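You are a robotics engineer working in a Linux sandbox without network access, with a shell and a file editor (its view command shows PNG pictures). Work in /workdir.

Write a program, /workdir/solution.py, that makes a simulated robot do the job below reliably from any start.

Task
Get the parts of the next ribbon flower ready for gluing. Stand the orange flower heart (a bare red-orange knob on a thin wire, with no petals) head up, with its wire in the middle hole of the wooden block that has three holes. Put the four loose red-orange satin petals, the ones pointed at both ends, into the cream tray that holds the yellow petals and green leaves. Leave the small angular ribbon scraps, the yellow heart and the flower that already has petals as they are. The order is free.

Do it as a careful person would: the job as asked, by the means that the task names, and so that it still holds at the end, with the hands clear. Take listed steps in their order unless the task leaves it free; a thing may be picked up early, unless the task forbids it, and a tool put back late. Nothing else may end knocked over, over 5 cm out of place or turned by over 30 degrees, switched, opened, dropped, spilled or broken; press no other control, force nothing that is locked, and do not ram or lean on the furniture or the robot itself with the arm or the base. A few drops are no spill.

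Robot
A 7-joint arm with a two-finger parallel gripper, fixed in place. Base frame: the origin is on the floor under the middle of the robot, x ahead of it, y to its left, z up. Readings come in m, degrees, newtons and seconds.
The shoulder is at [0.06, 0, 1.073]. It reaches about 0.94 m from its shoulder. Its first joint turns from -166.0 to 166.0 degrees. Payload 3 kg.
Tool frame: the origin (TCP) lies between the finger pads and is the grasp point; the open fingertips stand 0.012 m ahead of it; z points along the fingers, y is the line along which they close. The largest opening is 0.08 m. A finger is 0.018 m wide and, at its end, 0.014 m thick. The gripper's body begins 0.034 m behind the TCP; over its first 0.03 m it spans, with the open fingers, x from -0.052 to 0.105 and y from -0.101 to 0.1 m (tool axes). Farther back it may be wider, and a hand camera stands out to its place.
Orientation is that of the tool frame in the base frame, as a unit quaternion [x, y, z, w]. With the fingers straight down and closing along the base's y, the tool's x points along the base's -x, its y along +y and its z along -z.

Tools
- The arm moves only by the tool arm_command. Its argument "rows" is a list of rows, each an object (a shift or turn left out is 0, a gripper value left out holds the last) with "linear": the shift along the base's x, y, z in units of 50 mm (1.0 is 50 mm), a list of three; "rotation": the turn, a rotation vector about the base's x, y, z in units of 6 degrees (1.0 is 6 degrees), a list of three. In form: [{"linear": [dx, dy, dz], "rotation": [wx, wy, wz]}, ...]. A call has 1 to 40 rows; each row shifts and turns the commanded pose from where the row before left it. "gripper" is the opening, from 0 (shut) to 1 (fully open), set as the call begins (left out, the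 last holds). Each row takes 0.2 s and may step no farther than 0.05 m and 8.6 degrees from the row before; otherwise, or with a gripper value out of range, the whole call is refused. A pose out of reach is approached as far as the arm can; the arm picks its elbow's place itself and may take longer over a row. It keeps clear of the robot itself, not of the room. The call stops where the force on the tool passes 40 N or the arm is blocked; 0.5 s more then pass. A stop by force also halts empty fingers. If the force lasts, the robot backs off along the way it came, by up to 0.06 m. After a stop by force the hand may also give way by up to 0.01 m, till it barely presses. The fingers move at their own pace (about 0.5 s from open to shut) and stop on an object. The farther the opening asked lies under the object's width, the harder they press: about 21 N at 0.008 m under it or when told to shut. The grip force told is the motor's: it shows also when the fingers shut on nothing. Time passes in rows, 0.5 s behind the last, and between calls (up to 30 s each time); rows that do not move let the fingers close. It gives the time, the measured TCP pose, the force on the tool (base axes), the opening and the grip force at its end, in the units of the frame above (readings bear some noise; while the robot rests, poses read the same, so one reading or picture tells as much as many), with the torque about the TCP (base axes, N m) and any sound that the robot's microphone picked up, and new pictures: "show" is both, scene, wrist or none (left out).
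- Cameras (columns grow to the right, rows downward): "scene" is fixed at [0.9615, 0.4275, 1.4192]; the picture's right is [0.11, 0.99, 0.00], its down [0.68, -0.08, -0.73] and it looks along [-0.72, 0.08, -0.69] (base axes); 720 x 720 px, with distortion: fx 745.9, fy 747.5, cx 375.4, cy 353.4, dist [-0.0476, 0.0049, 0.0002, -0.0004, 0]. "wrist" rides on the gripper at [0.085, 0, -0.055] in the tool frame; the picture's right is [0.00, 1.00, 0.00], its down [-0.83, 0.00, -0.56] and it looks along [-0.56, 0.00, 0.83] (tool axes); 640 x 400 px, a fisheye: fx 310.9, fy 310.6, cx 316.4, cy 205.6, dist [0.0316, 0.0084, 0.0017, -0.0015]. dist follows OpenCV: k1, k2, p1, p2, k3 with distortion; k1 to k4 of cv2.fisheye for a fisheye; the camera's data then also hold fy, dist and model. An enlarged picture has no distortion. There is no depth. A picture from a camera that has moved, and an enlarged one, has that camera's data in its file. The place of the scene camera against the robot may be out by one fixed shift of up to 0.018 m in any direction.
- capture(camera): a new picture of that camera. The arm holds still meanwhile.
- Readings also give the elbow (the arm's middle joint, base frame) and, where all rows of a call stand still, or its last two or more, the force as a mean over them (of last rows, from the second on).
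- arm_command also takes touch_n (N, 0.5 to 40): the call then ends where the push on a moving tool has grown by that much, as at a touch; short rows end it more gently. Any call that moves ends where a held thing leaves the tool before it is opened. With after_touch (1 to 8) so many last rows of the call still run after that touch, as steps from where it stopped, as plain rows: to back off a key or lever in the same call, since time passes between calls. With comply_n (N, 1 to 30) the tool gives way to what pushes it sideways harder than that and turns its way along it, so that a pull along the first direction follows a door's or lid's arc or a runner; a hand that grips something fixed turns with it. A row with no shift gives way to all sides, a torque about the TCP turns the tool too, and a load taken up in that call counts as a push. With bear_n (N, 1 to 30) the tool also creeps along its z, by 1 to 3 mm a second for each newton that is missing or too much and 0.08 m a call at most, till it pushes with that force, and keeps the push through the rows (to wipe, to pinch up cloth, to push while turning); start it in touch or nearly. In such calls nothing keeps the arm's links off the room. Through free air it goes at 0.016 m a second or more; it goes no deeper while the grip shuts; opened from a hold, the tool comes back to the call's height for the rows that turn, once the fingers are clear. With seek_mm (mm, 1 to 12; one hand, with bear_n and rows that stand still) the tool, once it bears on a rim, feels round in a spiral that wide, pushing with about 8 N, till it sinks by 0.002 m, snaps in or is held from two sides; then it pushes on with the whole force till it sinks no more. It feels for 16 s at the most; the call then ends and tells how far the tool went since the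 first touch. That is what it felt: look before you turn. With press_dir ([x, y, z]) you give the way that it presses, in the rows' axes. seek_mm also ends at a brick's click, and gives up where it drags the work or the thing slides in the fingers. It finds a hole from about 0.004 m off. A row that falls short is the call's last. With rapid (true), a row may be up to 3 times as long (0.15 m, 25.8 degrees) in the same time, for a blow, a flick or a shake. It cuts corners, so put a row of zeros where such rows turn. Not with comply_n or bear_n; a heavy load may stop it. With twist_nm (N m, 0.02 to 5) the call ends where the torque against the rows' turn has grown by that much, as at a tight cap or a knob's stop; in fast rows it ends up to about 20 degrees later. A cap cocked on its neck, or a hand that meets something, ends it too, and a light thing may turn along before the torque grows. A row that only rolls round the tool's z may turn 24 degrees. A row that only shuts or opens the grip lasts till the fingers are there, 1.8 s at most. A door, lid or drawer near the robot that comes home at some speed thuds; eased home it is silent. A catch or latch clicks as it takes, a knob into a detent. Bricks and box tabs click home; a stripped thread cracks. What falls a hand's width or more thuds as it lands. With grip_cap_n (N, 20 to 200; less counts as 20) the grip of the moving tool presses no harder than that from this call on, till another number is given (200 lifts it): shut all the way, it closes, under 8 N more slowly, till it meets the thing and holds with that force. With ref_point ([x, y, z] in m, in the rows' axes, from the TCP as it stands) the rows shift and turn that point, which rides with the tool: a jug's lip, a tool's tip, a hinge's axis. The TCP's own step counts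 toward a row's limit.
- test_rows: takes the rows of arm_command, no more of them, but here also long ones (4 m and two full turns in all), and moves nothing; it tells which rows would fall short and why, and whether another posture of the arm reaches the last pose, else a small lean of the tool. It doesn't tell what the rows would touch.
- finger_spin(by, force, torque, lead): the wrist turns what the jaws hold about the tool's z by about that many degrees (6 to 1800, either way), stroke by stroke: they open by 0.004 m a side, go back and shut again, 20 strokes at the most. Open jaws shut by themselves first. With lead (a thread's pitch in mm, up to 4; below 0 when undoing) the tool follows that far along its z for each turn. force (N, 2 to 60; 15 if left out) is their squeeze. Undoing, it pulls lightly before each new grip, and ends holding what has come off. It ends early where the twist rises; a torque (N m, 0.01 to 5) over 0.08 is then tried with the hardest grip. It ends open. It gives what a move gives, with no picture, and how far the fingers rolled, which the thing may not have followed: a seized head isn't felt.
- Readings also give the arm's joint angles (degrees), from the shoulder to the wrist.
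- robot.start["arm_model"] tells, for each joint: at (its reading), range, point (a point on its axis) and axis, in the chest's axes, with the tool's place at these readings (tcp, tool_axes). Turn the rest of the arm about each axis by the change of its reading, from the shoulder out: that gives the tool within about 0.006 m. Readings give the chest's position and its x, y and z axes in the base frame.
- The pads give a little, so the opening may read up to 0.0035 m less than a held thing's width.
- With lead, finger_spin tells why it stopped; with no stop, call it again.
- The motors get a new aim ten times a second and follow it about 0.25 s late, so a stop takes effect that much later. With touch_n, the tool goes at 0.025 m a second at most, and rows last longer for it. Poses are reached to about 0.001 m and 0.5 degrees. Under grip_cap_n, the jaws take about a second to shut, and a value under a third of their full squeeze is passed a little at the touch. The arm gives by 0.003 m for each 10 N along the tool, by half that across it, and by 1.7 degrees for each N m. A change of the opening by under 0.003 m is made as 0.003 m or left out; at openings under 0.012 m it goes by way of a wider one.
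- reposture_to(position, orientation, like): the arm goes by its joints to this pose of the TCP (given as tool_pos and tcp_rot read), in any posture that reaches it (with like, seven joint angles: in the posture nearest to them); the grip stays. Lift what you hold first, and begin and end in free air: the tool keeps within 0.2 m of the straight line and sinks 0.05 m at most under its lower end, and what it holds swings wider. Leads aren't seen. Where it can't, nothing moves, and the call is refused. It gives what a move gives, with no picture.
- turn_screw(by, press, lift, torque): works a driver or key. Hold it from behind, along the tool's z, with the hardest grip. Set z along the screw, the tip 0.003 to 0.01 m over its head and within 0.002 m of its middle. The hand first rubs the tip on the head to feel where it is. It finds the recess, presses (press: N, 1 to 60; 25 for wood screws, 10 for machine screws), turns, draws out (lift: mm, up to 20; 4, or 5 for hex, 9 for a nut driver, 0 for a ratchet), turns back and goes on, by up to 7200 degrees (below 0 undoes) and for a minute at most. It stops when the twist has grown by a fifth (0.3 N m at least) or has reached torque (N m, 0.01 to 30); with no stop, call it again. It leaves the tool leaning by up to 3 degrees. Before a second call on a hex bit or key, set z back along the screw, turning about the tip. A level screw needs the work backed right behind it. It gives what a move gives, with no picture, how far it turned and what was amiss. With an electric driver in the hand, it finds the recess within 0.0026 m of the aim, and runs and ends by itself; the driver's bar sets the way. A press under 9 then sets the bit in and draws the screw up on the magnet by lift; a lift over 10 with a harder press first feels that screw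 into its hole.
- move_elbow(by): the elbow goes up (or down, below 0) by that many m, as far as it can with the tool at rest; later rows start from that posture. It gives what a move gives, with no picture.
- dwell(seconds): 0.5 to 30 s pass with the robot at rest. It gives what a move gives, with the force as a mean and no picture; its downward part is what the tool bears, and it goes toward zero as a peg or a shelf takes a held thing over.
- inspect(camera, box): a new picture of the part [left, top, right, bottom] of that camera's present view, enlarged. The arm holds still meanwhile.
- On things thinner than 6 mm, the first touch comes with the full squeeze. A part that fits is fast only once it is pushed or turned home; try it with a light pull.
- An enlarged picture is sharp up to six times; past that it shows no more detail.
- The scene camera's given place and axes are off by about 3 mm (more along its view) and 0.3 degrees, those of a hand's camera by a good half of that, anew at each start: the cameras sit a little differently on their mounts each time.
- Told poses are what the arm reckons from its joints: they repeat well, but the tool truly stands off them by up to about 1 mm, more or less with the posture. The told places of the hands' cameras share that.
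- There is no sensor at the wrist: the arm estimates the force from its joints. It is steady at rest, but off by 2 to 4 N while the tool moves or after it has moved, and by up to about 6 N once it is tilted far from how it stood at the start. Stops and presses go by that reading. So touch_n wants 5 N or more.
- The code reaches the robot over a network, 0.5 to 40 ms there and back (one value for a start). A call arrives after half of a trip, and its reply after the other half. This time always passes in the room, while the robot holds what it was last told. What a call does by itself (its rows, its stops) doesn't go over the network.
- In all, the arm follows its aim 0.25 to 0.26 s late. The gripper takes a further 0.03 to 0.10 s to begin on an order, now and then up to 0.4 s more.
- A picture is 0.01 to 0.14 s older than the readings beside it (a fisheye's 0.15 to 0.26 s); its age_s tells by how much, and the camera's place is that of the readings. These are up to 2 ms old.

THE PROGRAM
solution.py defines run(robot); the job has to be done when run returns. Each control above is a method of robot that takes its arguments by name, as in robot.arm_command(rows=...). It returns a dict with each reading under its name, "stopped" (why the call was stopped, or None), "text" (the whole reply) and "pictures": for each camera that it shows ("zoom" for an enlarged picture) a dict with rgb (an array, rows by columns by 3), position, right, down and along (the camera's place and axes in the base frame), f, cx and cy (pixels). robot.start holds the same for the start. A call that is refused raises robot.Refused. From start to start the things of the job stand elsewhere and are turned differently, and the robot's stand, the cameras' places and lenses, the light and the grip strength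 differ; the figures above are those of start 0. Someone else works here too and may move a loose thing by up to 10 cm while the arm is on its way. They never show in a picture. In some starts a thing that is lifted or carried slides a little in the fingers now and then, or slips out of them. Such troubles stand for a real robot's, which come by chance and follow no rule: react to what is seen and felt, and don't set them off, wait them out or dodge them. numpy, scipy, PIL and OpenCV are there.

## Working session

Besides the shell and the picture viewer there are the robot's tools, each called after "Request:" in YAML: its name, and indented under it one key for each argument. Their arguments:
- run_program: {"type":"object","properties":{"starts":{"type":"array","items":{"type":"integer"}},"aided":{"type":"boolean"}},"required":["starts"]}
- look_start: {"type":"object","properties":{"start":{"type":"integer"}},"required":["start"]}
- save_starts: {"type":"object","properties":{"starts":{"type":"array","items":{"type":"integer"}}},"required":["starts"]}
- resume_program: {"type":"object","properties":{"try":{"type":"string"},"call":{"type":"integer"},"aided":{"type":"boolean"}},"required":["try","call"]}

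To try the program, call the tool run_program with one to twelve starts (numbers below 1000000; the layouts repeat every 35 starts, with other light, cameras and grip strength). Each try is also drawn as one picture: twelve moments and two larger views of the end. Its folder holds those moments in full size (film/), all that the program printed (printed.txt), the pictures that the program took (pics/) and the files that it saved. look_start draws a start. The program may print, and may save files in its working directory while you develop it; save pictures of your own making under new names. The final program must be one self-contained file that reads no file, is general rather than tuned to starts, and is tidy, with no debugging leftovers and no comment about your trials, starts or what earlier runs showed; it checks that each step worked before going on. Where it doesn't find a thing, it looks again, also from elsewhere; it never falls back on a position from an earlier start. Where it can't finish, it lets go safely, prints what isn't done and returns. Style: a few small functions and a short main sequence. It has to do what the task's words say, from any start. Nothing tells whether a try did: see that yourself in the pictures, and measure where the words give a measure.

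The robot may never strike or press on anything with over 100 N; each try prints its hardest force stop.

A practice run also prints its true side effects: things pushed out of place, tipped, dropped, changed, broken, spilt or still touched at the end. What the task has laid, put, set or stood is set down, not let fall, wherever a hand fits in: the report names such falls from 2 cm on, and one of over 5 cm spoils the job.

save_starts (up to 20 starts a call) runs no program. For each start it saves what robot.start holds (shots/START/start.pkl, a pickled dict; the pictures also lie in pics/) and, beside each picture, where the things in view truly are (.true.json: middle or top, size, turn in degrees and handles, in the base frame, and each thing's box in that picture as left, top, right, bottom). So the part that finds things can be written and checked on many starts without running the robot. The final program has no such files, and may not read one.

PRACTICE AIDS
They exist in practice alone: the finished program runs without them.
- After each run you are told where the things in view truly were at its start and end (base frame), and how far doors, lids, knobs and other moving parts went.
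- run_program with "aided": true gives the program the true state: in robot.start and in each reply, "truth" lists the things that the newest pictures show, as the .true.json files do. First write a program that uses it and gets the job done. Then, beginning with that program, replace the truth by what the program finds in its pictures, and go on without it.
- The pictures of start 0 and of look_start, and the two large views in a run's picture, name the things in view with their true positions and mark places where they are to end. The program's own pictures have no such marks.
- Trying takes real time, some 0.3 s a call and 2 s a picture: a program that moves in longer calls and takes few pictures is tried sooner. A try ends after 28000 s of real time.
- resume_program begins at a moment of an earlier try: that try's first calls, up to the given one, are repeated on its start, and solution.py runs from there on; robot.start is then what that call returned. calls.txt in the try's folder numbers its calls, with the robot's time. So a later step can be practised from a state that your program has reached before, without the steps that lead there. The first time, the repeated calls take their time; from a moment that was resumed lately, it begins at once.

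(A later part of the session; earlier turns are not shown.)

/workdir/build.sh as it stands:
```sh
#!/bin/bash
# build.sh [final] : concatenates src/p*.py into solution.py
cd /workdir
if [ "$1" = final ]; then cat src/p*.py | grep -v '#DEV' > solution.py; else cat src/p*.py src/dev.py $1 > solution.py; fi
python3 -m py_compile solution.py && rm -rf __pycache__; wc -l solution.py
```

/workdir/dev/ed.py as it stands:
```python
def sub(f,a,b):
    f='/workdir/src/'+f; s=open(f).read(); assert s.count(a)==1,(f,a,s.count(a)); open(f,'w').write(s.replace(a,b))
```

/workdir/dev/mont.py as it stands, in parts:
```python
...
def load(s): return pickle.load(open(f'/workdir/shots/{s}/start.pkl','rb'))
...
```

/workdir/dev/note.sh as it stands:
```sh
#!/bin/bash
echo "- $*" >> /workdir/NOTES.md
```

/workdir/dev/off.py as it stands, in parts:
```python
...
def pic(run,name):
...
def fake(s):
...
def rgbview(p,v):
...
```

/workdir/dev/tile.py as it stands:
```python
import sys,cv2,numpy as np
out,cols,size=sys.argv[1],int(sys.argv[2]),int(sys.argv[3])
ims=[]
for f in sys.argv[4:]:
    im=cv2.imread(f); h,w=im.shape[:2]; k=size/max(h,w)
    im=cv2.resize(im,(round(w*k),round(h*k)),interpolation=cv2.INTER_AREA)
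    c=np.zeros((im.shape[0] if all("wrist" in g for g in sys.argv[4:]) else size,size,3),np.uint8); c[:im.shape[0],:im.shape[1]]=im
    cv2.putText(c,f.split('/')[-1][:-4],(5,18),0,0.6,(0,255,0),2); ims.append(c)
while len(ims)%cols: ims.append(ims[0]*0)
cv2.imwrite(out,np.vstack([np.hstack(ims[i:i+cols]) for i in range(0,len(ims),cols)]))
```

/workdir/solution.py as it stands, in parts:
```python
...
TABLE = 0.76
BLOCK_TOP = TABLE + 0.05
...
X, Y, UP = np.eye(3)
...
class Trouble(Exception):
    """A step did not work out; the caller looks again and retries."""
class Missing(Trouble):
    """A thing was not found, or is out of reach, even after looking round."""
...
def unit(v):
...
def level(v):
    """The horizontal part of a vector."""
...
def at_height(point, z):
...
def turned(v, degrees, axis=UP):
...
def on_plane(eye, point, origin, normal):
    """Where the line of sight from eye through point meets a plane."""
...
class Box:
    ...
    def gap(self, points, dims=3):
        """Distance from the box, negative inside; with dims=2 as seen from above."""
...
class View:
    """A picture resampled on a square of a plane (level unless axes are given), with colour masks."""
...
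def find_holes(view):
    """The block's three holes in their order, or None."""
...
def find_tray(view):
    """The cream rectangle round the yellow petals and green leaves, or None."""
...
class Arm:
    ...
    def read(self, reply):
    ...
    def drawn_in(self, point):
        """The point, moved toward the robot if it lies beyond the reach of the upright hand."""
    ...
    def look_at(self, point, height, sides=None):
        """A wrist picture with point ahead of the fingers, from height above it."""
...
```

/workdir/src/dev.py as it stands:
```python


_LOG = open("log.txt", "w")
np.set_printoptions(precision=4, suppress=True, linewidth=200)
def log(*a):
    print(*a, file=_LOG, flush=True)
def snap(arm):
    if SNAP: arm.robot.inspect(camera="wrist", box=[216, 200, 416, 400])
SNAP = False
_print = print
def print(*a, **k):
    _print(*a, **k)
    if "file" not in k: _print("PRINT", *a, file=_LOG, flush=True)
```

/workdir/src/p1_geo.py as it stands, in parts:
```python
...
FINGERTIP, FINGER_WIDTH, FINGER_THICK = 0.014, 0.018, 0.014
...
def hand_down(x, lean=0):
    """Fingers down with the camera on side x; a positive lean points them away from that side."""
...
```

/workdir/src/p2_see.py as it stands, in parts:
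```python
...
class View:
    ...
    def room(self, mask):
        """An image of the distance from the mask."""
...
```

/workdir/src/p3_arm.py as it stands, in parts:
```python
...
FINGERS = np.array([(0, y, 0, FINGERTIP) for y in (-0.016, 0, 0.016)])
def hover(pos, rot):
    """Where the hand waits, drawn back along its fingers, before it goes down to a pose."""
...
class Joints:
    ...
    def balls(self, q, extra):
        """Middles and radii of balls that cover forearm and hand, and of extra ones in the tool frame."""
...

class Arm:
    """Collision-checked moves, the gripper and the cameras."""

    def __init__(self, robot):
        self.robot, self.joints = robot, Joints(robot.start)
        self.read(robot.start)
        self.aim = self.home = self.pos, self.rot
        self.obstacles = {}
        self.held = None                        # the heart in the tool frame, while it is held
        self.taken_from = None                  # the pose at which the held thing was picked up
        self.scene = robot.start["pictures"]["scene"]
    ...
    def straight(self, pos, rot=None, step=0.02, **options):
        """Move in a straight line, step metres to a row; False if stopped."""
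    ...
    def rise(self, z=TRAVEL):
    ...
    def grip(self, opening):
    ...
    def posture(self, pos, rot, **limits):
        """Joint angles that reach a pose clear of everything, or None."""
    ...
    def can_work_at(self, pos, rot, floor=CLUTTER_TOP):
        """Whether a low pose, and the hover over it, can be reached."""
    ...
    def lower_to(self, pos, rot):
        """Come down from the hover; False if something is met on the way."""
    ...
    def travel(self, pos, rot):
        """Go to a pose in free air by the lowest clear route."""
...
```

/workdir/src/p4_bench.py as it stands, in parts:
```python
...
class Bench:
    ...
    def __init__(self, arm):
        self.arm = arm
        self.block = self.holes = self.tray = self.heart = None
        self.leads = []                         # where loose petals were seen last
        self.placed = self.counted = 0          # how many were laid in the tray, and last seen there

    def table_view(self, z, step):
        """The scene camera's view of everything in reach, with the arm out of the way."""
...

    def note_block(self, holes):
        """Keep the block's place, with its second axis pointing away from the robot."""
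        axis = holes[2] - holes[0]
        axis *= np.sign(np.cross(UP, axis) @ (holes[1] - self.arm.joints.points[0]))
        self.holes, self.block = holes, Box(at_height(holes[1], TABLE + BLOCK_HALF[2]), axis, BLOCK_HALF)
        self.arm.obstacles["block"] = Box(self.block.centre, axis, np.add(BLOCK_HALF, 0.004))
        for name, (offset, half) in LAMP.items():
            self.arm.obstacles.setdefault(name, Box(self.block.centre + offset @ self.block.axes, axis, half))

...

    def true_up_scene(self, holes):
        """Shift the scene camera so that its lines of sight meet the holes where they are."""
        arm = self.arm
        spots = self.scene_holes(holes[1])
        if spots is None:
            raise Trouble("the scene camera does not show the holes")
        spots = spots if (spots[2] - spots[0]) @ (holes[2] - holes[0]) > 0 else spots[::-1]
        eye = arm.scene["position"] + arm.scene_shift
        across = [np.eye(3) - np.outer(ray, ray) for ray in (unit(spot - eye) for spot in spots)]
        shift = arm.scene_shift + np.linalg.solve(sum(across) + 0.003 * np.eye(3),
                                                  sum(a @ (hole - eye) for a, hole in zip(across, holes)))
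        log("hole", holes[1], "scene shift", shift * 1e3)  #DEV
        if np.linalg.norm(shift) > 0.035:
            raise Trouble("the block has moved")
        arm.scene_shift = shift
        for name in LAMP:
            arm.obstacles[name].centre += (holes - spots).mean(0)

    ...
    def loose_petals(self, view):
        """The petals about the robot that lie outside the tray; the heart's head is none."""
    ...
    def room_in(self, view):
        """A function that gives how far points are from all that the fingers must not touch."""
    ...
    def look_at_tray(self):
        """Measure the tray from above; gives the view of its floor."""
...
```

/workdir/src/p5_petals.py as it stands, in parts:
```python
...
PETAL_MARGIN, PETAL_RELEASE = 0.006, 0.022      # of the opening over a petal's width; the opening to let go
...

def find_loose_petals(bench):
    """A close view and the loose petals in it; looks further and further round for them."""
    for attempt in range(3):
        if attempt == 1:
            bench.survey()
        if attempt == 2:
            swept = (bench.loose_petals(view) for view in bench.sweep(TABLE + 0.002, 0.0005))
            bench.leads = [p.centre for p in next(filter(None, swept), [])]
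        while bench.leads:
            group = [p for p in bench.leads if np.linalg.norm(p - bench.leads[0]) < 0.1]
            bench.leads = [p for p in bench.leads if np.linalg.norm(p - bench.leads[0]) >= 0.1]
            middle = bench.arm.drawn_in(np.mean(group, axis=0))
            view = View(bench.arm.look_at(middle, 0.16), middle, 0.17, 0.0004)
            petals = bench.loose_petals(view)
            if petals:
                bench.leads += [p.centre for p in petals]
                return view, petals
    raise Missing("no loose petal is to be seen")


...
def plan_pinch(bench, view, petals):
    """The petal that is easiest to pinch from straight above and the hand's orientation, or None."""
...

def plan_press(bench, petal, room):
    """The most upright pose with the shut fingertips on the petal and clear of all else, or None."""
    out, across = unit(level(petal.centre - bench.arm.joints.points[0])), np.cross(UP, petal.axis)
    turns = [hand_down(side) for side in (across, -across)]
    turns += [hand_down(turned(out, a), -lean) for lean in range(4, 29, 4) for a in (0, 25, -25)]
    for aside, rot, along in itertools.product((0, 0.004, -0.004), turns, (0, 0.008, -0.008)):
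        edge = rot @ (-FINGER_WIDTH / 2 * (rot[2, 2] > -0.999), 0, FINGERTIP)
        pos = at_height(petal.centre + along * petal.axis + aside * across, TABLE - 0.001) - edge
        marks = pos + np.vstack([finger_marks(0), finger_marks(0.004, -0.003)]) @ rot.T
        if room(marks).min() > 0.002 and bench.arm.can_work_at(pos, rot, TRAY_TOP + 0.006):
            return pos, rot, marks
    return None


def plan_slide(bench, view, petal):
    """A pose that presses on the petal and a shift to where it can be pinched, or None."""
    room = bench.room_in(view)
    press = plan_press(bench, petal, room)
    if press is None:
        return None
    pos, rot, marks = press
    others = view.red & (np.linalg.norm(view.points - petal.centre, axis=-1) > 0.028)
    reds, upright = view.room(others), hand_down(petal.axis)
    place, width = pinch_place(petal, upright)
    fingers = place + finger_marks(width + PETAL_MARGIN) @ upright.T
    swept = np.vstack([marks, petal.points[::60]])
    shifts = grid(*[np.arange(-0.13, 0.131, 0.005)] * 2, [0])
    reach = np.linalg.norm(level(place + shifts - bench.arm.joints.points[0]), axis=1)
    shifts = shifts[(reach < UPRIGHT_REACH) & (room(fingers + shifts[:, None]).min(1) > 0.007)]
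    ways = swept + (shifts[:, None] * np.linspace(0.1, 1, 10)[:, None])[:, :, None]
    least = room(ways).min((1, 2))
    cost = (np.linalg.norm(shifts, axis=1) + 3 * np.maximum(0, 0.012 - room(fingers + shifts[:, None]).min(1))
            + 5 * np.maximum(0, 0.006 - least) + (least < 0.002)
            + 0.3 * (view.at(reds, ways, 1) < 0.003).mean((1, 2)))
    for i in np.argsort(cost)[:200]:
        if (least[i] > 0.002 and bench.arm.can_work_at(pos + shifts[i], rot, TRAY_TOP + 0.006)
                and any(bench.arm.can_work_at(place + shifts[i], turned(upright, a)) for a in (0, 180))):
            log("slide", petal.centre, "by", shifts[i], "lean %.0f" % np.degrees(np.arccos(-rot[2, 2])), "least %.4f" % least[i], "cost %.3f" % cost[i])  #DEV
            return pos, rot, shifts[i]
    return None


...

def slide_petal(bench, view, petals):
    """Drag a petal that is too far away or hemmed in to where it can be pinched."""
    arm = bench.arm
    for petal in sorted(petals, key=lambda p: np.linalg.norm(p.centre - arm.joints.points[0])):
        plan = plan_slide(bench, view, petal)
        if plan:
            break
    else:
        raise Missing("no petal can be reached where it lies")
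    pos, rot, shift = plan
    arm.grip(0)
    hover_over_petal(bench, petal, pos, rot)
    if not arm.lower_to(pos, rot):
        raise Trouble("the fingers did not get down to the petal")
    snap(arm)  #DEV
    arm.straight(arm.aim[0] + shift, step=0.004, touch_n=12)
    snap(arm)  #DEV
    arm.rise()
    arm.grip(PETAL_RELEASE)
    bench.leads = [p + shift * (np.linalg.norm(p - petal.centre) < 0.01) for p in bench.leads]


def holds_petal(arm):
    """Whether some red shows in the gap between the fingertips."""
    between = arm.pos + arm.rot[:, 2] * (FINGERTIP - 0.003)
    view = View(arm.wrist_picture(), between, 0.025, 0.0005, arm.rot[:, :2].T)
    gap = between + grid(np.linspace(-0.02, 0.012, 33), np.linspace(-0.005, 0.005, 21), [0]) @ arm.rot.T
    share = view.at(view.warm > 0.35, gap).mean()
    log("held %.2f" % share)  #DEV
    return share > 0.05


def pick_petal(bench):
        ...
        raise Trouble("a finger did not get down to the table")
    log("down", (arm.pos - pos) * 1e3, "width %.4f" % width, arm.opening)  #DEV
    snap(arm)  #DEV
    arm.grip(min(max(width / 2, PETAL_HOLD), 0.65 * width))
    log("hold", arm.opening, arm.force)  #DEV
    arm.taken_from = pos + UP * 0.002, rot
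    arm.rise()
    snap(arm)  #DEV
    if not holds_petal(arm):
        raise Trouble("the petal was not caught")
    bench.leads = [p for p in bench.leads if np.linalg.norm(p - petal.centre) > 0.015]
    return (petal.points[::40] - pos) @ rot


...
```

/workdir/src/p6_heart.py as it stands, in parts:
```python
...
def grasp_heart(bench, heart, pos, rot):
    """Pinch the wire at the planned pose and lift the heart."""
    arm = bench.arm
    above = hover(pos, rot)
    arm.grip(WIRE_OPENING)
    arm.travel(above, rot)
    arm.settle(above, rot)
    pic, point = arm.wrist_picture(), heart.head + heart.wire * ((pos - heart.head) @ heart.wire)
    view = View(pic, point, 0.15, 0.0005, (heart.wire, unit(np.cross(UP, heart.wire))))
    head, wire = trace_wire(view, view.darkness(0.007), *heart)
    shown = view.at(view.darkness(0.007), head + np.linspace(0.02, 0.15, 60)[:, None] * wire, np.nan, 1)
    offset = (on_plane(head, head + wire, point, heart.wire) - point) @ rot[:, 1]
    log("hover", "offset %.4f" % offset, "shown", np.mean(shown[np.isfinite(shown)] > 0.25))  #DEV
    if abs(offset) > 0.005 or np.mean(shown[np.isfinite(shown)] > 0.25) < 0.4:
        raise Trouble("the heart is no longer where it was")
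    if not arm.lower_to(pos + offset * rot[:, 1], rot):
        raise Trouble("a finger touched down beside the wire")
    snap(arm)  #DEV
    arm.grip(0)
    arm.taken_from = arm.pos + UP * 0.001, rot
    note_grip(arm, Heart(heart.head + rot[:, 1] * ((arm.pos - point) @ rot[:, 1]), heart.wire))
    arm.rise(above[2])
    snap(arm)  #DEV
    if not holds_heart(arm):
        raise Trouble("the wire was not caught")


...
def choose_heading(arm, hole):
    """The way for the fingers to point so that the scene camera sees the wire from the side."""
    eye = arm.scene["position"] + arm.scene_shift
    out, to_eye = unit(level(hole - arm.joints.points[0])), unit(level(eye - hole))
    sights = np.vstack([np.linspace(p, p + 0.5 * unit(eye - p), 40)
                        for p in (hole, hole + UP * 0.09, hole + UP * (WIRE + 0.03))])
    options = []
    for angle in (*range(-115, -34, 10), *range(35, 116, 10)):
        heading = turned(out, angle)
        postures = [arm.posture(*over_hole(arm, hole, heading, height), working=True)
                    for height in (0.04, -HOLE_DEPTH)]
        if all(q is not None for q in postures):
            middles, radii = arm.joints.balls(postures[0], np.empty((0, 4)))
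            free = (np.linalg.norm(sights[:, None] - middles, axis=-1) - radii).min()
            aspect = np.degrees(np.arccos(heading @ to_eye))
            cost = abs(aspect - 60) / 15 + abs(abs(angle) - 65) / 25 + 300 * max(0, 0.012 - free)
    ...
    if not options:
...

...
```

View /tmp/u.png

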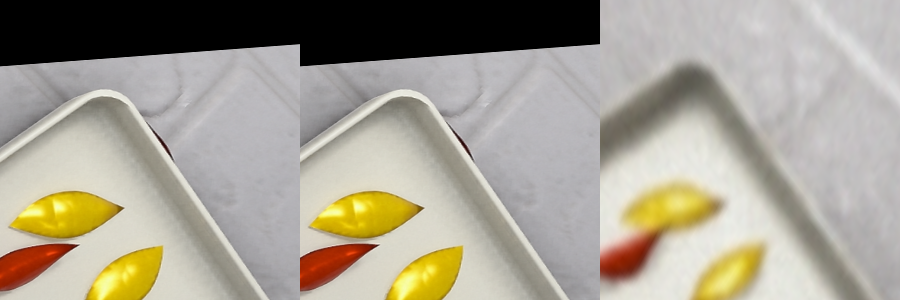

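```bash
cd /workdir && cat > /tmp/e.py <<'E'
exec(open('/workdir/dev/ed.py').read())
sub('p5_petals.py','''def find_loose_petals(bench):
    """A close view and the loose petals in it; looks further and further round for them."""
    for attempt in range(3):
''','''def close_views(bench):
    """Close views of where loose petals may lie, looking further and further round for them."""
    for attempt in range(3):
''')
sub('p5_petals.py','''            view = View(bench.arm.look_at(middle, 0.16), middle, 0.17, 0.0004)
            petals = bench.loose_petals(view)
            if petals:
                bench.leads += [p.centre for p in petals]
                return view, petals
    raise Missing("no loose petal is to be seen")
''','''            yield View(bench.arm.look_at(middle, 0.16), middle, 0.17, 0.0004)
    for place in bench.missed[-1:] + [box.centre for box in filter(None, (bench.tray, bench.block))]:
        yield from bench.views_round(place)


def find_loose_petals(bench):
    """A close view and the loose petals in it."""
    for view in close_views(bench):
        petals = bench.loose_petals(view)
        if petals:
            bench.leads += [p.centre for p in petals]
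            return view, petals
    raise Missing("no loose petal is to be seen")
''')
sub('p4_bench.py','''    def note_block(self, holes):''','''    def views_round(self, place):
        """Close wrist views from four sides of a place, which show what lies at the foot of a wall."""
        for angle in (0, 90, 180, 270):
            side = turned((self.tray or self.block).axes[0], angle)
            aim = self.arm.drawn_in(at_height(place + 0.07 * side, TABLE + 0.002))
            try:
                yield View(self.arm.look_at(aim, 0.16, [turned(side, a) for a in (0, 35, -35)]), aim, 0.17, 0.0004)
            except Trouble:
                continue

    def note_block(self, holes):''')
sub('p4_bench.py','''        self.leads = []                         # where loose petals were seen last
''','''        self.leads, self.missed = [], []        # where loose petals were seen last, and where one got away
''')
sub('p5_petals.py','''    if not holds_petal(arm):
        raise Trouble("the petal was not caught")''','''    if not holds_petal(arm):
        bench.missed.append(petal.centre)
        raise Trouble("the petal was not caught")''')
sub('p5_petals.py','''def plan_press(bench, petal, room):
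    """The most upright pose with the shut fingertips on the petal and clear of all else, or None."""
    out, across = unit(level(petal.centre - bench.arm.joints.points[0])), np.cross(UP, petal.axis)
''','''def plan_press(bench, view, petal, room):
    """The most upright pose with the shut fingertips on the petal and clear of all else, or None."""
    out, across = unit(level(petal.centre - bench.arm.joints.points[0])), np.cross(UP, petal.axis)
    across *= np.copysign(1, across @ (view.eye - petal.centre))        # from this side it is in sight
''')
sub('p5_petals.py','''itertools.product((0, 0.004, -0.004), turns, (0, 0.008, -0.008))''','''itertools.product((0, 0.004, -0.004, 0.007, 0.009), turns, (0, 0.008, -0.008))''')
sub('p5_petals.py','''plan_press(bench, petal, room)
    if press''','''plan_press(bench, view, petal, room)
    if press''')
sub('p6_heart.py','''np.mean(shown[np.isfinite(shown)] > 0.25) < 0.4:''','''np.mean(shown[np.isfinite(shown)] > 0.25) < 0.2:''')
E
python3 /tmp/e.py; cat > /tmp/w3.py <<'E'
exec(open('/workdir/dev/off.py').read())
run='037_start167'
b=fake(167)
p=pic(run,'009_wrist')
import itertools
for n in ('005_wrist','009_wrist'):
    p=pic(run,n); c=on_plane(p['position'],p['position']+p['along'],UP*BLOCK_TOP,UP)
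    h=find_holes(View(p,c,0.25,0.0004)); print(h)
b.note_block(h)
p=pic(run,'047_wrist'); b.tray=find_tray(View(p,np.array([.438,.573,TABLE+.013]),0.22,0.0008)); print(b.tray.centre,b.tray.axes[0])
for n in ('034_wrist','055_wrist','072_wrist'):
    c=np.array([0.468,0.652,TABLE+0.002]); v=View(pic(run,n),c,0.17,0.0004)
    ps=[q for q in b.loose_petals(v) if np.linalg.norm(q.centre-c)<0.01]
    for q in ps:
        print(n,q.centre,b.tray.gap(q.centre,2),plan_pinch(b,v,[q]))
        pr=plan_press(b,v,q,b.room_in(v)); print('press',pr and (pr[0]-q.centre,pr[1][:,0]))
        print(plan_slide(b,v,q))
for place in (b.tray.centre,b.block.centre):
  for angle in (0,90,180,270):
    side=turned(b.tray.axes[0],angle); aim=b.arm.drawn_in(at_height(place+0.07*side,TABLE+.002))
    b.arm.travel=lambda pos,rot: print(angle,pos,rot[:,0]@side, rot[2,2]); b.arm.wrist_picture=lambda:None
    try: b.arm.look_at(aim,0.16,[turned(side,a) for a in (0,35,-35)])
    except Trouble as t: print(angle,t)
E
python3 /tmp/w3.py; diff <(cat runs/033*/solution.py) /tmp/final_036.py | tail -60
```

```text
[[0.3056 0.4595 0.81  ]
 [0.2535 0.5118 0.81  ]
 [0.2015 0.5643 0.81  ]]
[[0.3082 0.4538 0.81  ]
 [0.2562 0.5061 0.81  ]
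 [0.2043 0.5585 0.81  ]]
[0.4415 0.5735 0.768 ] [ 0.5878 -0.809   0.    ]
034_wrist [0.4675 0.6547 0.762 ] 0.003810647553701238 None
press (array([0.01  , 0.0066, 0.0116]), array([0.8356, 0.5449, 0.0698]))
None
055_wrist [0.4655 0.6498 0.762 ] -0.0006266178472826012 None
press (array([0.0124, 0.0084, 0.0116]), array([0.8362, 0.5439, 0.0698]))
None
072_wrist [0.4711 0.6508 0.762 ] 0.004435278552551644 None
press (array([0.0101, 0.0065, 0.0116]), array([0.8392, 0.5394, 0.0698]))
slide [0.4711 0.6508 0.762 ] by [ 0.04 -0.01  0.  ] lean 4 least 0.0037 cost 0.094
(array([0.4812, 0.6573, 0.7736]), array([[ 0.8392,  0.5407,  0.0587],
       [ 0.5394, -0.8412,  0.0377],
       [ 0.0698,  0.    , -0.9976]]), array([ 0.04, -0.01,  0.  ]))
0 [0.475  0.5273 0.867 ] 1.0 -1.0
90 [0.4876 0.607  0.867 ] 1.0 -1.0
180 [0.4126 0.6258 0.867 ] 0.819152044288992 -1.0
270 [0.3953 0.5399 0.867 ] 1.0 -1.0
0 [0.2897 0.46   0.867 ] 1.0 -1.0
90 [0.3023 0.5396 0.867 ] 1.0 -1.0
180 [0.2273 0.5585 0.867 ] 0.819152044288992 -1.0
270 [0.2101 0.4726 0.867 ] 1.0 -1.0
>         except Trouble:
>             arm.straight(at_height(arm.aim[0], TABLE + FINGERTIP), step=0.004, touch_n=7)
>     arm.release(PETAL_RELEASE)
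>     arm.rise()
> 
> 
> def find_bench(bench):
>     """Find the block and take a first look round; False if that fails."""
>     for _ in range(4):
>         try:
>             bench.locate_block()
>             bench.survey()
>             return True
>         except Trouble as trouble:
>             recover(bench, trouble)
>     return False
> 
> 
> def heart_stands(bench):
>     """Whether the heart stands in its hole; if the hand may hide it, looks again with the arm elsewhere."""
>     if stands_in_hole(bench):
>         return True
>     try:
>         bench.arm.travel(*bench.arm.home)
>     except Trouble as trouble:
>         recover(bench, trouble)
>     return stands_in_hole(bench)
> 
> 
4,16c1313,1328
<     r = robot.start
<     def show(tag, r, pic=True):
<         print(tag, r["t"], np.round(r["tool_pos"],4), r["grip_width"], r["grip_force"], np.round(r["ft_force"],1), r["stopped"])
<         if pic: robot.inspect(camera="wrist", box=[256, 250, 376, 370])
<     show("start", r)
<     r = robot.arm_command(rows=[{}]*2, gripper=HOLD/0.08, grip_cap_n=20); show("shut", r)
<     r = robot.arm_command(rows=[{"linear":[0,0,0.2]}]*4+[{}], grip_cap_n=20); show("up", r)
<     r = robot.arm_command(rows=[{"linear":[0.5,0,0]}]*2+[{"linear":[-0.5,0,0]}]*2+[{"rotation":[0,0,1]}]*5+[{"rotation":[0,0,-1]}]*5+[{}], grip_cap_n=20); show("moved", r)
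<     r = robot.arm_command(rows=[{"linear":[0,0,-0.09]}]*8+[{}], grip_cap_n=20); show("down", r, False)
<     o = r["grip_width"]
<     for w in (o+0.0035, o+0.007):
<         r = robot.arm_command(rows=[{}]*2, gripper=w/0.08, grip_cap_n=20)
<         show("open", r)
---
>     bench = Bench(Arm(robot))
>     if not find_bench(bench):
>         print("Not done: the block was not found, so nothing was moved.")
>         return
>     clear_heart_from_petals(bench)
>     fill_tray(bench)
>     for _ in range(3):
>         stand_heart(bench)
>         fill_tray(bench)
>         standing = heart_stands(bench)
>         if standing:
>             break
>     if bench.counted < PETALS:
>         print(f"Not done: only {bench.counted} of the {PETALS} petals were seen in the tray.")
>     if not standing:
>         print("Not done: the heart does not stand in the middle hole.")
```

```bash
cd /workdir && cat > /tmp/e.py <<'E'
exec(open('/workdir/dev/ed.py').read())
sub('p5_petals.py','''    swept = np.vstack([marks, petal.points[::60]])
''','''    swept = np.vstack([marks, petal.points[room(petal.points) > 0.003][::60]])
''')
E
python3 /tmp/e.py; cat >> /tmp/w3.py <<'E'
ims=[]
for n in ('034_wrist','055_wrist','072_wrist'):
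    c=np.array([0.468,0.652,TABLE+0.002]); P=pic(run,n); v=View(P,c,0.17,0.0004); room=b.room_in(v)
    q=[q for q in b.loose_petals(v) if np.linalg.norm(q.centre-c)<0.01][0]
    im=rgbview(P,v); r=room(v.points); im[r<0.002]=im[r<0.002]*0.5+np.array([120,0,0])
    pos,rot,marks=plan_press(b,v,q,room)
    for m in marks[:50]:
        u=((m-v.corner)@v.axes.T/v.step).round().astype(int); im[u[1],u[0]]=(0,255,255)
    ims.append(cv2.resize(im[325:525,325:525],None,fx=2,fy=2)[::-1])
cv2.imwrite('/tmp/u.png',np.hstack(ims))
E
python3 /tmp/w3.py | grep -A1 "slide\|None"
```

```text
034_wrist [0.4675 0.6547 0.762 ] 0.003810647553701238 None
press (array([0.01  , 0.0066, 0.0116]), array([0.8356, 0.5449, 0.0698]))
None
055_wrist [0.4655 0.6498 0.762 ] -0.0006266178472826012 None
press (array([0.0124, 0.0084, 0.0116]), array([0.8362, 0.5439, 0.0698]))
None
072_wrist [0.4711 0.6508 0.762 ] 0.004435278552551644 None
press (array([0.0101, 0.0065, 0.0116]), array([0.8392, 0.5394, 0.0698]))
slide [0.4711 0.6508 0.762 ] by [ 0.04 -0.01  0.  ] lean 4 least 0.0047 cost 0.089
(array([0.4812, 0.6573, 0.7736]), array([[ 0.8392,  0.5407,  0.0587],
```

View /tmp/u.png

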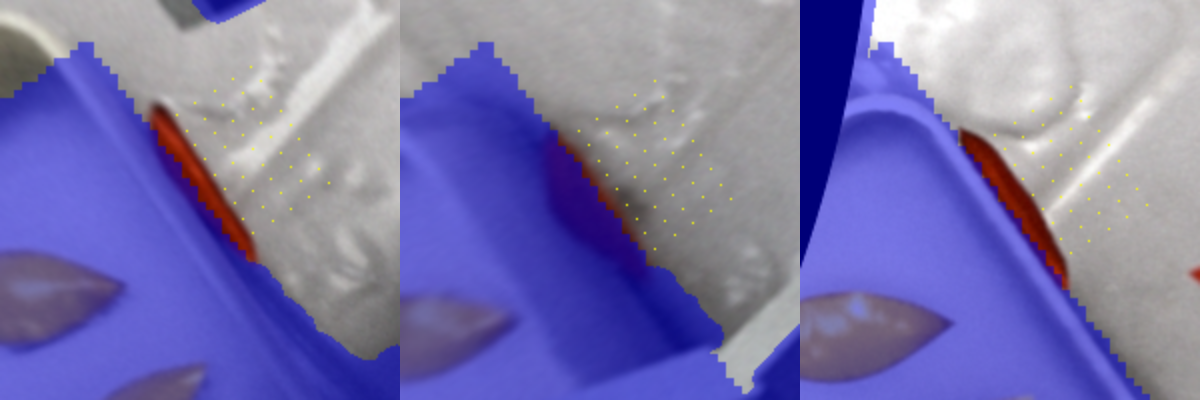

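```bash
cd /workdir && cat > /tmp/e.py <<'E'
exec(open('/workdir/dev/ed.py').read())
sub('p5_petals.py','''(0, 0.004, -0.004, 0.007, 0.009), turns''','''(0, 0.004, -0.004), turns''')
sub('p5_petals.py','''def holds_petal(arm):''','''def ease_tray_away(bench, petal):
    """Push the tray a finger's width away from a petal that has got under its rim."""
    arm, tray = bench.arm, bench.tray
    local = tray.axes @ (petal.centre - tray.centre)
    wall = np.argmax((np.abs(local) - tray.half)[:2])
    out = np.sign(local[wall]) * tray.axes[wall]
    pos = tray.centre + out * (tray.half[wall] + FINGER_WIDTH / 2 + 0.006) + tray.axes[1 - wall] * local[1 - wall] / 3
    pos[2] = TABLE + FINGERTIP + 0.009
    rot = next((r for r in (hand_down(-out), hand_down(out)) if arm.can_work_at(pos, r)), None)
    bench.nudges += 1
    if rot is None:
        raise Trouble("the tray's wall is out of reach")
    arm.grip(0)
    arm.travel(hover(pos, rot), rot)
    if not arm.lower_to(pos, rot):
        raise Trouble("the fingers did not get down beside the tray")
    arm.straight(arm.aim[0] - 0.024 * out, step=0.003, touch_n=8)
    arm.straight(arm.aim[0] + 0.003 * out)
    arm.rise()
    arm.grip(PETAL_RELEASE)
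    bench.look_at_tray()


def holds_petal(arm):''')
sub('p5_petals.py','''        slide_petal(bench, view, petals)
    else:''','''        if bench.nudges < 2 and bench.tray.gap(petals[0].centre, 2) < 0.009:
            ease_tray_away(bench, petals[0])
        else:
            slide_petal(bench, view, petals)
    else:''')
sub('p4_bench.py','''        self.placed = self.counted = 0          # how many were laid in the tray, and last seen there
''','''        self.placed = self.counted = 0          # how many were laid in the tray, and last seen there
        self.nudges = 0                         # how often the tray was pushed aside
''')
E
python3 /tmp/e.py; ./build.sh; dev/note.sh "added views_round (4 sides of tray/block/miss), ease_tray_away, wire hover threshold 0.2"; python3 - <<'E'
import json,glob,numpy as np
d=json.load(open(glob.glob('/workdir/shots/27/**/*scene*.true.json',recursive=True)[0]))
print([ (t['name'],t.get('size')) for t in (d if isinstance(d,list) else d['things'])][:8])
E
```

```text
1425 solution.py
[('flower heart', [0.023, 0.023, 0.184]), ('centre flower stand hole', [0.006, 0.006]), ('ribbon petal', None), ('petal tray', [0.114, 0.154]), ('ribbon petal', None), ('ribbon petal', None), ('ribbon petal', None), ('flower stand', [0.08, 0.22, 0.05])]
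```

Request:
run_program:
  starts: [167,173]

```text
start 167: the program ran to its end; ended at 352 s after 186 calls; force stops 0; side effects: none; picture: runs/038_start167/film.png
truly, at the start (base frame, m): flower heart middle [0.565, 0.488, 0.775], turned 55.0 degrees; centre flower stand hole top [0.254, 0.509, 0.772], turned 45.0 degrees; ribbon petal middle [0.549, 0.654, 0.761], its own corners [[0.56, 0.658, 0.76], [0.543, 0.663, 0.761], [0.538, 0.652, 0.761], [0.557, 0.646, 0.761]], 100% lying open; petal tray top [0.438, 0.573, 0.764], turned 35.0 degrees; ribbon petal middle [0.524, 0.722, 0.762], its own corners [[0.513, 0.718, 0.762], [0.52, 0.713, 0.762], [0.543, 0.712, 0.76], [0.513, 0.735, 0.76]], 100% lying open; ribbon petal middle [0.505, 0.662, 0.762], its own corners [[0.496, 0.67, 0.761], [0.503, 0.653, 0.762], [0.513, 0.659, 0.761], [0.507, 0.672, 0.761]], 100% lying open; ribbon petal middle [0.551, 0.688, 0.761], its own corners [[0.559, 0.694, 0.762], [0.545, 0.699, 0.761], [0.539, 0.684, 0.76], [0.552, 0.679, 0.76]], 100% lying open
truly, at the end (base frame, m): flower heart middle [0.251, 0.513, 0.864], turned 143.0 degrees; centre flower stand hole top [0.254, 0.509, 0.772], turned 45.0 degrees; ribbon petal middle [0.413, 0.607, 0.767], its own corners [[0.421, 0.616, 0.766], [0.405, 0.609, 0.765], [0.405, 0.6, 0.766], [0.425, 0.606, 0.766]], 90% lying open; petal tray top [0.438, 0.573, 0.764], turned 35.0 degrees; ribbon petal middle [0.402, 0.586, 0.769], its own corners [[0.41, 0.583, 0.764], [0.407, 0.59, 0.766], [0.39, 0.603, 0.773], [0.404, 0.569, 0.766]], 95% lying open; ribbon petal middle [0.452, 0.569, 0.767], its own corners [[0.443, 0.576, 0.765], [0.454, 0.56, 0.765], [0.46, 0.566, 0.765], [0.451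, 0.578, 0.765]], 91% lying open; ribbon petal middle [0.417, 0.544, 0.768], its own corners [[0.42, 0.535, 0.766], [0.426, 0.549, 0.765], [0.415, 0.555, 0.766], [0.41, 0.542, 0.765]], 92% lying open; ribbon petal middle [0.416, 0.568, 0.766], its own corners [[0.419, 0.581, 0.765], [0.403, 0.563, 0.765], [0.413, 0.554, 0.765], [0.426, 0.57, 0.765]], 100% lying open; petal tray middle [0.438, 0.573, 0.768], turned 35.0 degrees; ribbon petal middle [0.454, 0.6, 0.766], its own corners [[0.453, 0.588, 0.766], [0.467, 0.603, 0.766], [0.458, 0.613, 0.764], [0.441, 0.596, 0.764]], 100% lying open; ribbon leaf middle [0.466, 0.533, 0.766], its own corners [[0.48, 0.525, 0.765], [0.464, 0.549, 0.765], [0.451, 0.54, 0.765], [0.468, 0.516, 0.765]], 100% lying open; ribbon leaf middle [0.438, 0.513, 0.766], its own corners [[0.45, 0.503, 0.764], [0.437, 0.529, 0.765], [0.425, 0.522, 0.767], [0.438, 0.496, 0.765]], 100% lying open; ribbon leaf middle [0.495, 0.553, 0.766], its own corners [[0.51, 0.546, 0.765], [0.49, 0.569, 0.765], [0.48, 0.559, 0.765], [0.499, 0.537, 0.765]], 100% lying open; ribbon petal middle [0.381, 0.599, 0.766], its own corners [[0.383, 0.588, 0.765], [0.393, 0.607, 0.765], [0.382, 0.612, 0.765], [0.37, 0.592, 0.764]], 100% lying open; ribbon petal middle [0.432, 0.627, 0.766], its own corners [[0.439, 0.636, 0.766], [0.419, 0.632, 0.765], [0.421, 0.619, 0.765], [0.445, 0.622, 0.764]], 100% lying open; flower stand middle [0.254, 0.509, 0.785], turned 45.0 degrees

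start 173: the program ran to its end; ended at 321 s after 203 calls; force stops 0; side effects: none; picture: runs/038_start173/film.png
truly, at the start (base frame, m): flower heart middle [0.701, 0.296, 0.779], turned 39.0 degrees; centre flower stand hole top [0.184, 0.438, 0.772], turned 45.0 degrees; ribbon petal middle [0.478, 0.584, 0.761], its own corners [[0.49, 0.588, 0.76], [0.472, 0.592, 0.761], [0.467, 0.581, 0.761], [0.487, 0.575, 0.761]], 100% lying open; petal tray top [0.576, 0.384, 0.764], turned 33.0 degrees; ribbon petal middle [0.453, 0.651, 0.762], its own corners [[0.442, 0.647, 0.762], [0.449, 0.642, 0.762], [0.472, 0.642, 0.76], [0.443, 0.664, 0.76]], 100% lying open; ribbon petal middle [0.434, 0.591, 0.762], its own corners [[0.425, 0.599, 0.761], [0.432, 0.582, 0.762], [0.442, 0.588, 0.761], [0.436, 0.601, 0.761]], 100% lying open; ribbon petal middle [0.48, 0.618, 0.761], its own corners [[0.489, 0.623, 0.762], [0.475, 0.628, 0.761], [0.468, 0.614, 0.76], [0.481, 0.608, 0.76]], 100% lying open; flower stand middle [0.184, 0.438, 0.785], turned 45.0 degrees; flower heart middle [0.154, 0.717, 0.766], turned 45.0 degrees; lamp head middle [0.371, 0.777, 1.133], turned to 0.0 degrees (shut 0.0, open 55.0)
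truly, at the end (base frame, m): flower heart middle [0.181, 0.44, 0.864], turned 49.0 degrees; centre flower stand hole top [0.184, 0.438, 0.772], turned 45.0 degrees; ribbon petal middle [0.563, 0.36, 0.767], its own corners [[0.572, 0.367, 0.767], [0.564, 0.351, 0.768], [0.557, 0.352, 0.769], [0.566, 0.37, 0.77]], 74% lying open; petal tray top [0.577, 0.384, 0.764], turned 34.0 degrees; ribbon petal middle [0.609, 0.402, 0.769], its own corners [[0.615, 0.407, 0.765], [0.607, 0.408, 0.765], [0.587, 0.4, 0.768], [0.625, 0.398, 0.768]], 92% lying open; ribbon petal middle [0.593, 0.379, 0.767], its own corners [[0.585, 0.388, 0.765], [0.592, 0.37, 0.765], [0.6, 0.375, 0.765], [0.595, 0.389, 0.765]], 98% lying open; ribbon petal middle [0.548, 0.406, 0.768], its own corners [[0.557, 0.409, 0.766], [0.543, 0.415, 0.765], [0.536, 0.405, 0.768], [0.548, 0.399, 0.764]], 90% lying open; flower stand middle [0.184, 0.438, 0.785], turned 45.0 degrees; flower heart middle [0.154, 0.717, 0.766], turned 45.0 degrees; lamp head middle [0.371, 0.777, 1.133], turned to 0.0 degrees (shut 0.0, open 55.0)
truly, parts that move: lamp head turns from 0 (shut) to 55 (open) degrees: 0 at the start, 0 to 0 on the way, 0 at the end
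```

```bash
cd /workdir && cat runs/038_start167/printed.txt; echo; cat runs/038_start173/printed.txt; grep -v "^travel" runs/038_start167/log.txt | head -40; grep "hover\|^heart\|grasp\|lay" runs/038_start173/log.txt; grep -n "Arm(\|arm_model" -r dev/*.py | head
```

```text
wrist shift [2.7965 1.6065]
hole [0.2544 0.5088 0.81  ] scene shift [  6.3274   2.6834 -12.8066]
survey tray [0.4378 0.5717 0.768 ] heart Heart(head=array([0.6225, 0.4324, 0.77  ]), wire=array([-0.7083,  0.7059,  0.    ])) leads [[0.501, 0.661, 0.762], [0.544, 0.652, 0.762], [0.545, 0.686, 0.762], [0.519, 0.72, 0.762]]
tray (array([0.4387, 0.5717, 0.768 ]), array([ 0.5592, -0.829 ,  0.    ]))
areas []
in tray 0
down [ 0.1467  0.1927 -1.6   ] width 0.0126 0.0189
hold 0.0076 ([-0.9, 0.4, -0.1], 0.0)
held 0.44
spot [0.4554 0.5684 0.782 ] cost 0.00
tray unmoved 2861 1.0
held 0.46
tray (array([0.4381, 0.572 , 0.768 ]), array([ 0.5592, -0.829 ,  0.    ]))
areas [208]
in tray 1
slide [0.5472 0.6534 0.762 ] by [-0.025 -0.02   0.   ] lean 8 least 0.0280 cost 0.032
down [-0.2682 -0.1695 -1.6   ] width 0.0147 0.0191
hold 0.0076 ([0.1, -0.7, 0.2], 0.1)
held 0.49
spot [0.4102 0.6062 0.782 ] cost 0.01
tray unmoved 3219 1.0
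held 0.47
tray (array([0.4371, 0.5727, 0.768 ]), array([ 0.5736, -0.8192,  0.    ]))
areas [207, 142]
in tray 2
slide [0.5473 0.6872 0.762 ] by [-0.03 -0.05  0.  ] lean 16 least 0.0257 cost 0.059
down [ 0.09   -0.3539 -1.6   ] width 0.0182 0.025
hold 0.0092 ([-0.6, 0.0, 0.1], 0.1)
held 0.56
spot [0.4211 0.5468 0.782 ] cost 0.07
tray unmoved 3442 1.0
held 0.58
tray (array([0.4385, 0.5727, 0.768 ]), array([ 0.5592, -0.829 ,  0.    ]))
areas [307, 208, 140]
in tray 3
slide [0.5211 0.7202 0.762 ] by [ 0.    -0.085  0.   ] lean 24 least 0.0252 cost 0.088
down [ 0.1295  0.9486 -1.6   ] width 0.0177 0.025
hold 0.0086 ([-0.7, -1.2, -0.1], 0.1)
held 0.58
spot [0.4029 0.5825 0.782 ] cost 0.10
heart Heart(head=array([0.7584, 0.2338, 0.8008]), wire=array([-0.6785,  0.7119, -0.181 ])) gap [-1.1806  1.2387 -0.3149] angle 28.887312309236403
grasp [0.694  0.3015 0.7896] cost 4.42 serves False dist 0.09409920221096514 lean 0.0
hover offset -0.0005 shown 0.3333333333333333
lay Heart(head=array([0.4388, 0.3528, 0.772 ]), wire=array([-0.766 ,  0.6428,  0.    ]))
heart Heart(head=array([0.4363, 0.3549, 0.7713]), wire=array([-0.7647,  0.6419, -0.0573])) gap [-0.3765  0.316  -0.0282] angle 23.581617314413954
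grasp [0.4103 0.3767 0.7765] cost 0.51 serves True dist 0.03433479171650729 lean 0.0
hover offset 0.0002 shown 1.0
dev/e1.py:2:    a=Arm(robot)
dev/e2.py:2:    a=Arm(robot)
dev/e3.py:2:    a=Arm(robot)
dev/e4.py:2:    a=Arm(robot); k=Kin(robot.start); sc=robot.start['pictures']['scene']
dev/kin.py:3:        m=start['arm_model']; c=np.array(start['chest position'])
dev/off.py:11:    return Bench(Arm(R))
dev/x_drag.py:2:    bench = Bench(Arm(robot)); arm=bench.arm; arm.held=None
dev/x_pinch.py:4:    bench = Bench(Arm(robot))
```

```bash
cd /workdir && python3 - <<'E'
import pickle,numpy as np
s=pickle.load(open('/workdir/shots/27/start.pkl','rb'))
m={k:np.array(v).tolist() for k,v in s['arm_model'].items() if k in('at','range','point','axis','tcp','tool_axes')}
open('/workdir/dev/inject_resume.py','w').write(f'''
_run, _init = run, Arm.__init__
class _R:
    def __init__(self, robot):
        self._r = robot
        self.start = {{**robot.start, "arm_model": {m!r}, "chest position": {list(s["chest position"])!r},
                      "pictures": robot.capture(camera="scene")["pictures"]}}
    def __getattr__(self, n): return getattr(self._r, n)
def _new(self, robot):
    _init(self, robot)
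    self.home = np.array({list(s["tool_pos"])!r}), Rotation.from_quat({list(s["tcp_rot"])!r}).as_matrix()
Arm.__init__ = _new
def run(robot):
    _run(_R(robot))
''')
E
./build.sh dev/inject_resume.py; sed -n 24,28p runs/037_start167/calls.txt
```

```text
1439 solution.py
24 43.8 s arm_command
25 45.6 s arm_command
26 47.1 s arm_command
27 47.1 s capture
28 48.7 s arm_command
```

Request:
resume_program:
  try: "037_start167"
  call: 26

```text
start 167: the program ran to its end; ended at 204 s after 69 calls; force stops 0; side effects: none; picture: runs/039_start167/film.png
truly, at the start (base frame, m): flower heart middle [0.565, 0.488, 0.775], turned 55.0 degrees; centre flower stand hole top [0.254, 0.509, 0.772], turned 45.0 degrees; ribbon petal middle [0.549, 0.654, 0.761], its own corners [[0.56, 0.658, 0.76], [0.543, 0.663, 0.761], [0.538, 0.652, 0.761], [0.557, 0.646, 0.761]], 100% lying open; petal tray top [0.438, 0.573, 0.764], turned 35.0 degrees; ribbon petal middle [0.524, 0.722, 0.762], its own corners [[0.513, 0.718, 0.762], [0.52, 0.713, 0.762], [0.543, 0.712, 0.76], [0.513, 0.735, 0.76]], 100% lying open; ribbon petal middle [0.505, 0.662, 0.762], its own corners [[0.496, 0.67, 0.761], [0.503, 0.653, 0.762], [0.513, 0.659, 0.761], [0.507, 0.672, 0.761]], 100% lying open; ribbon petal middle [0.551, 0.688, 0.761], its own corners [[0.559, 0.694, 0.762], [0.545, 0.699, 0.761], [0.539, 0.684, 0.76], [0.552, 0.679, 0.76]], 100% lying open
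truly, at the end (base frame, m): flower heart middle [0.565, 0.488, 0.775], turned 55.0 degrees; centre flower stand hole top [0.254, 0.509, 0.772], turned 45.0 degrees; ribbon petal middle [0.549, 0.654, 0.761], its own corners [[0.56, 0.658, 0.76], [0.543, 0.663, 0.761], [0.538, 0.652, 0.761], [0.557, 0.646, 0.761]], 100% lying open; petal tray top [0.438, 0.573, 0.764], turned 35.0 degrees; ribbon petal middle [0.524, 0.722, 0.762], its own corners [[0.513, 0.718, 0.762], [0.52, 0.713, 0.762], [0.543, 0.712, 0.76], [0.513, 0.735, 0.76]], 100% lying open; ribbon petal middle [0.468, 0.652, 0.763], its own corners [[0.464, 0.663, 0.765], [0.474, 0.647, 0.766], [0.468, 0.645, 0.765], [0.46, 0.657, 0.765]], 76% lying open; ribbon petal middle [0.551, 0.688, 0.761], its own corners [[0.559, 0.694, 0.762], [0.545, 0.699, 0.761], [0.539, 0.684, 0.76], [0.552, 0.679, 0.76]], 100% lying open; flower stand middle [0.254, 0.509, 0.785], turned 45.0 degrees; ribbon petal middle [0.381, 0.599, 0.766], its own corners [[0.383, 0.588, 0.765], [0.393, 0.607, 0.765], [0.382, 0.612, 0.765], [0.37, 0.592, 0.764]], 100% lying open; ribbon petal middle [0.416, 0.568, 0.766], its own corners [[0.419, 0.582, 0.765], [0.403, 0.563, 0.765], [0.413, 0.555, 0.765], [0.427, 0.57, 0.765]], 100% lying open; ribbon leaf middle [0.438, 0.513, 0.766], its own corners [[0.45, 0.503, 0.764], [0.437, 0.529, 0.765], [0.425, 0.522, 0.767], [0.438, 0.496, 0.765]], 100% lying open; petal tray middle [0.438, 0.573, 0.768], turned 35.0 degrees; ribbon leaf middle [0.466, 0.533, 0.766], its own corners [[0.481, 0.525, 0.765], [0.464, 0.549, 0.765], [0.451, 0.541, 0.765], [0.468, 0.516, 0.765]], 100% lying open; flower heart middle [0.225, 0.787, 0.766], turned 45.0 degrees; ribbon petal middle [0.432, 0.627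, 0.766], its own corners [[0.439, 0.636, 0.766], [0.419, 0.632, 0.765], [0.421, 0.619, 0.765], [0.445, 0.623, 0.764]], 100% lying open; ribbon petal middle [0.454, 0.6, 0.766], its own corners [[0.453, 0.588, 0.766], [0.467, 0.603, 0.766], [0.458, 0.613, 0.764], [0.441, 0.596, 0.764]], 100% lying open
truly, parts that move: lamp head turns from 0 (shut) to 55 (open) degrees: 0 at the start, 0 to 0 on the way, 0 at the end
Looking again: the scene camera does not show the holes
Looking again: the scene camera does not show the holes
Looking again: the scene camera does not show the holes
Looking again: the scene camera does not show the holes
Not done: the block was not found, so nothing was moved.
```

```bash
cd /workdir && cat runs/037_start167/pics/000_wrist.json | head -c 400; echo; cat shots/27/pics/000_wrist.json | head -c 400; echo; grep "wrist shift\|hole" runs/039_start167/log.txt | head; ls runs/039_start167/pics | grep png | head -20 | tr '\n' ' '; f=$(ls runs/039_start167/pics/*zoom.png | head -3); python3 dev/tile.py /tmp/t.png 4 400 runs/037_start167/pics/012_zoom.png $f
```

```text
{"position": [0.311, 0.1077, 1.1198], "right": [0.0005, 1.0, 0.0009], "down": [0.8278, -0.0008, 0.5611], "along": [0.5611, 0.0006, -0.8278], "f": 310.9, "cx": 316.4, "cy": 205.6, "fy": 310.6, "dist": [0.0316, 0.0084, 0.0017, -0.0015], "model": "fisheye", "age_s": 0.191}
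{"position": [0.0367, 0.4303, 1.0671], "right": [-0.0011, 1.0, -0.0001], "down": [0.8262, 0.0009, 0.5632], "along": [0.5632, 0.0005, -0.8262], "f": 310.9, "cx": 316.4, "cy": 205.6, "fy": 310.6, "dist": [0.0316, 0.0084, 0.0017, -0.0015], "model": "fisheye", "age_s": 0.174}
wrist shift [2.9697 1.5309]
PRINT Looking again: the scene camera does not show the holes
wrist shift [2.7788 1.7736]
PRINT Looking again: the scene camera does not show the holes
wrist shift [2.8576 1.6545]
PRINT Looking again: the scene camera does not show the holes
wrist shift [3.1761 1.4125]
PRINT Looking again: the scene camera does not show the holes
035_scene.png 038_scene.png 039_zoom.png 042_wrist.png 044_wrist.png 047_wrist.png 049_wrist.png 053_wrist.png 055_zoom.png 061_scene.png 062_zoom.png 065_wrist.png 067_wrist.png 070_wrist.png 072_wrist.png 076_wrist.png 078_zoom.png 080_scene.png 081_zoom.png 083_wrist.png 
```

View /tmp/t.png

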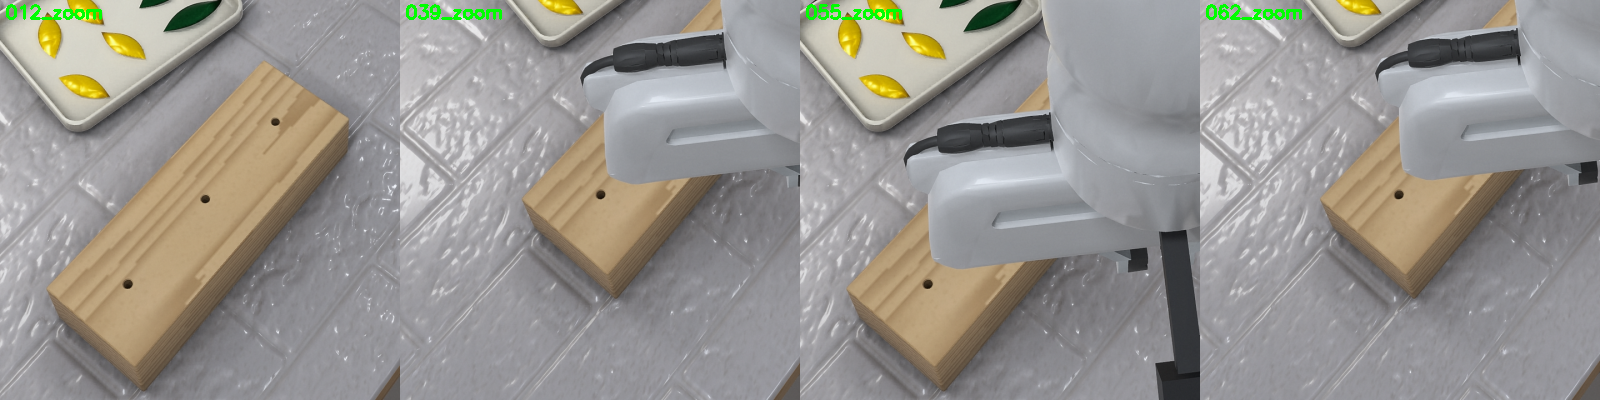

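```bash
cd /workdir && cat > /tmp/e.py <<'E'
exec(open('/workdir/dev/ed.py').read())
sub('p3_arm.py','''

class Arm:''','''
    def gap(self, q, points):
        """How near forearm and hand come to any of the points."""
        middles, radii = self.balls(q, FINGERS)
        return (np.linalg.norm(points[:, None] - middles, axis=-1) - radii).min()


class Arm:''')
sub('p6_heart.py','''            middles, radii = arm.joints.balls(postures[0], np.empty((0, 4)))
            free = (np.linalg.norm(sights[:, None] - middles, axis=-1) - radii).min()
''','''            free = arm.joints.gap(postures[0], sights)
''')
sub('p3_arm.py','''self.balls(q, FINGERS)
        return (np.linalg''','''self.balls(q, FINGERS[:0])
        return (np.linalg''')
sub('p4_bench.py','''    def true_up_scene(self, holes):''','''    def rest_elsewhere(self):
        """Swing the arm's resting pose out of the scene camera's lines of sight to the holes."""
        arm, shoulder = self.arm, self.arm.joints.points[0]
        sights = np.vstack([np.linspace(hole, arm.scene["position"], 80) for hole in self.holes])
        for angle in (15, -15, 30, -30, 45, -45, 60, -60):
            pose = shoulder + turned(arm.home[0] - shoulder, angle), turned(arm.home[1], angle)
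            q = arm.posture(*pose)
            if q is not None and arm.joints.gap(q, sights) > 0.04:
                arm.home = pose
                return

    def true_up_scene(self, holes):''')
sub('p4_bench.py','''        if spots is None:
            raise Trouble("the scene camera does not show the holes")''','''        if spots is None:
            self.rest_elsewhere()
            raise Trouble("the scene camera does not show the holes")''')
E
python3 /tmp/e.py; ./build.sh dev/inject_resume.py;  dev/note.sh "run 038 dev (167,173) both ok (no spring this time). run 039 resume with planted home hid the holes -> rest_elsewhere; dev/inject_resume.py makes resume work"
```

```text
1455 solution.py
```

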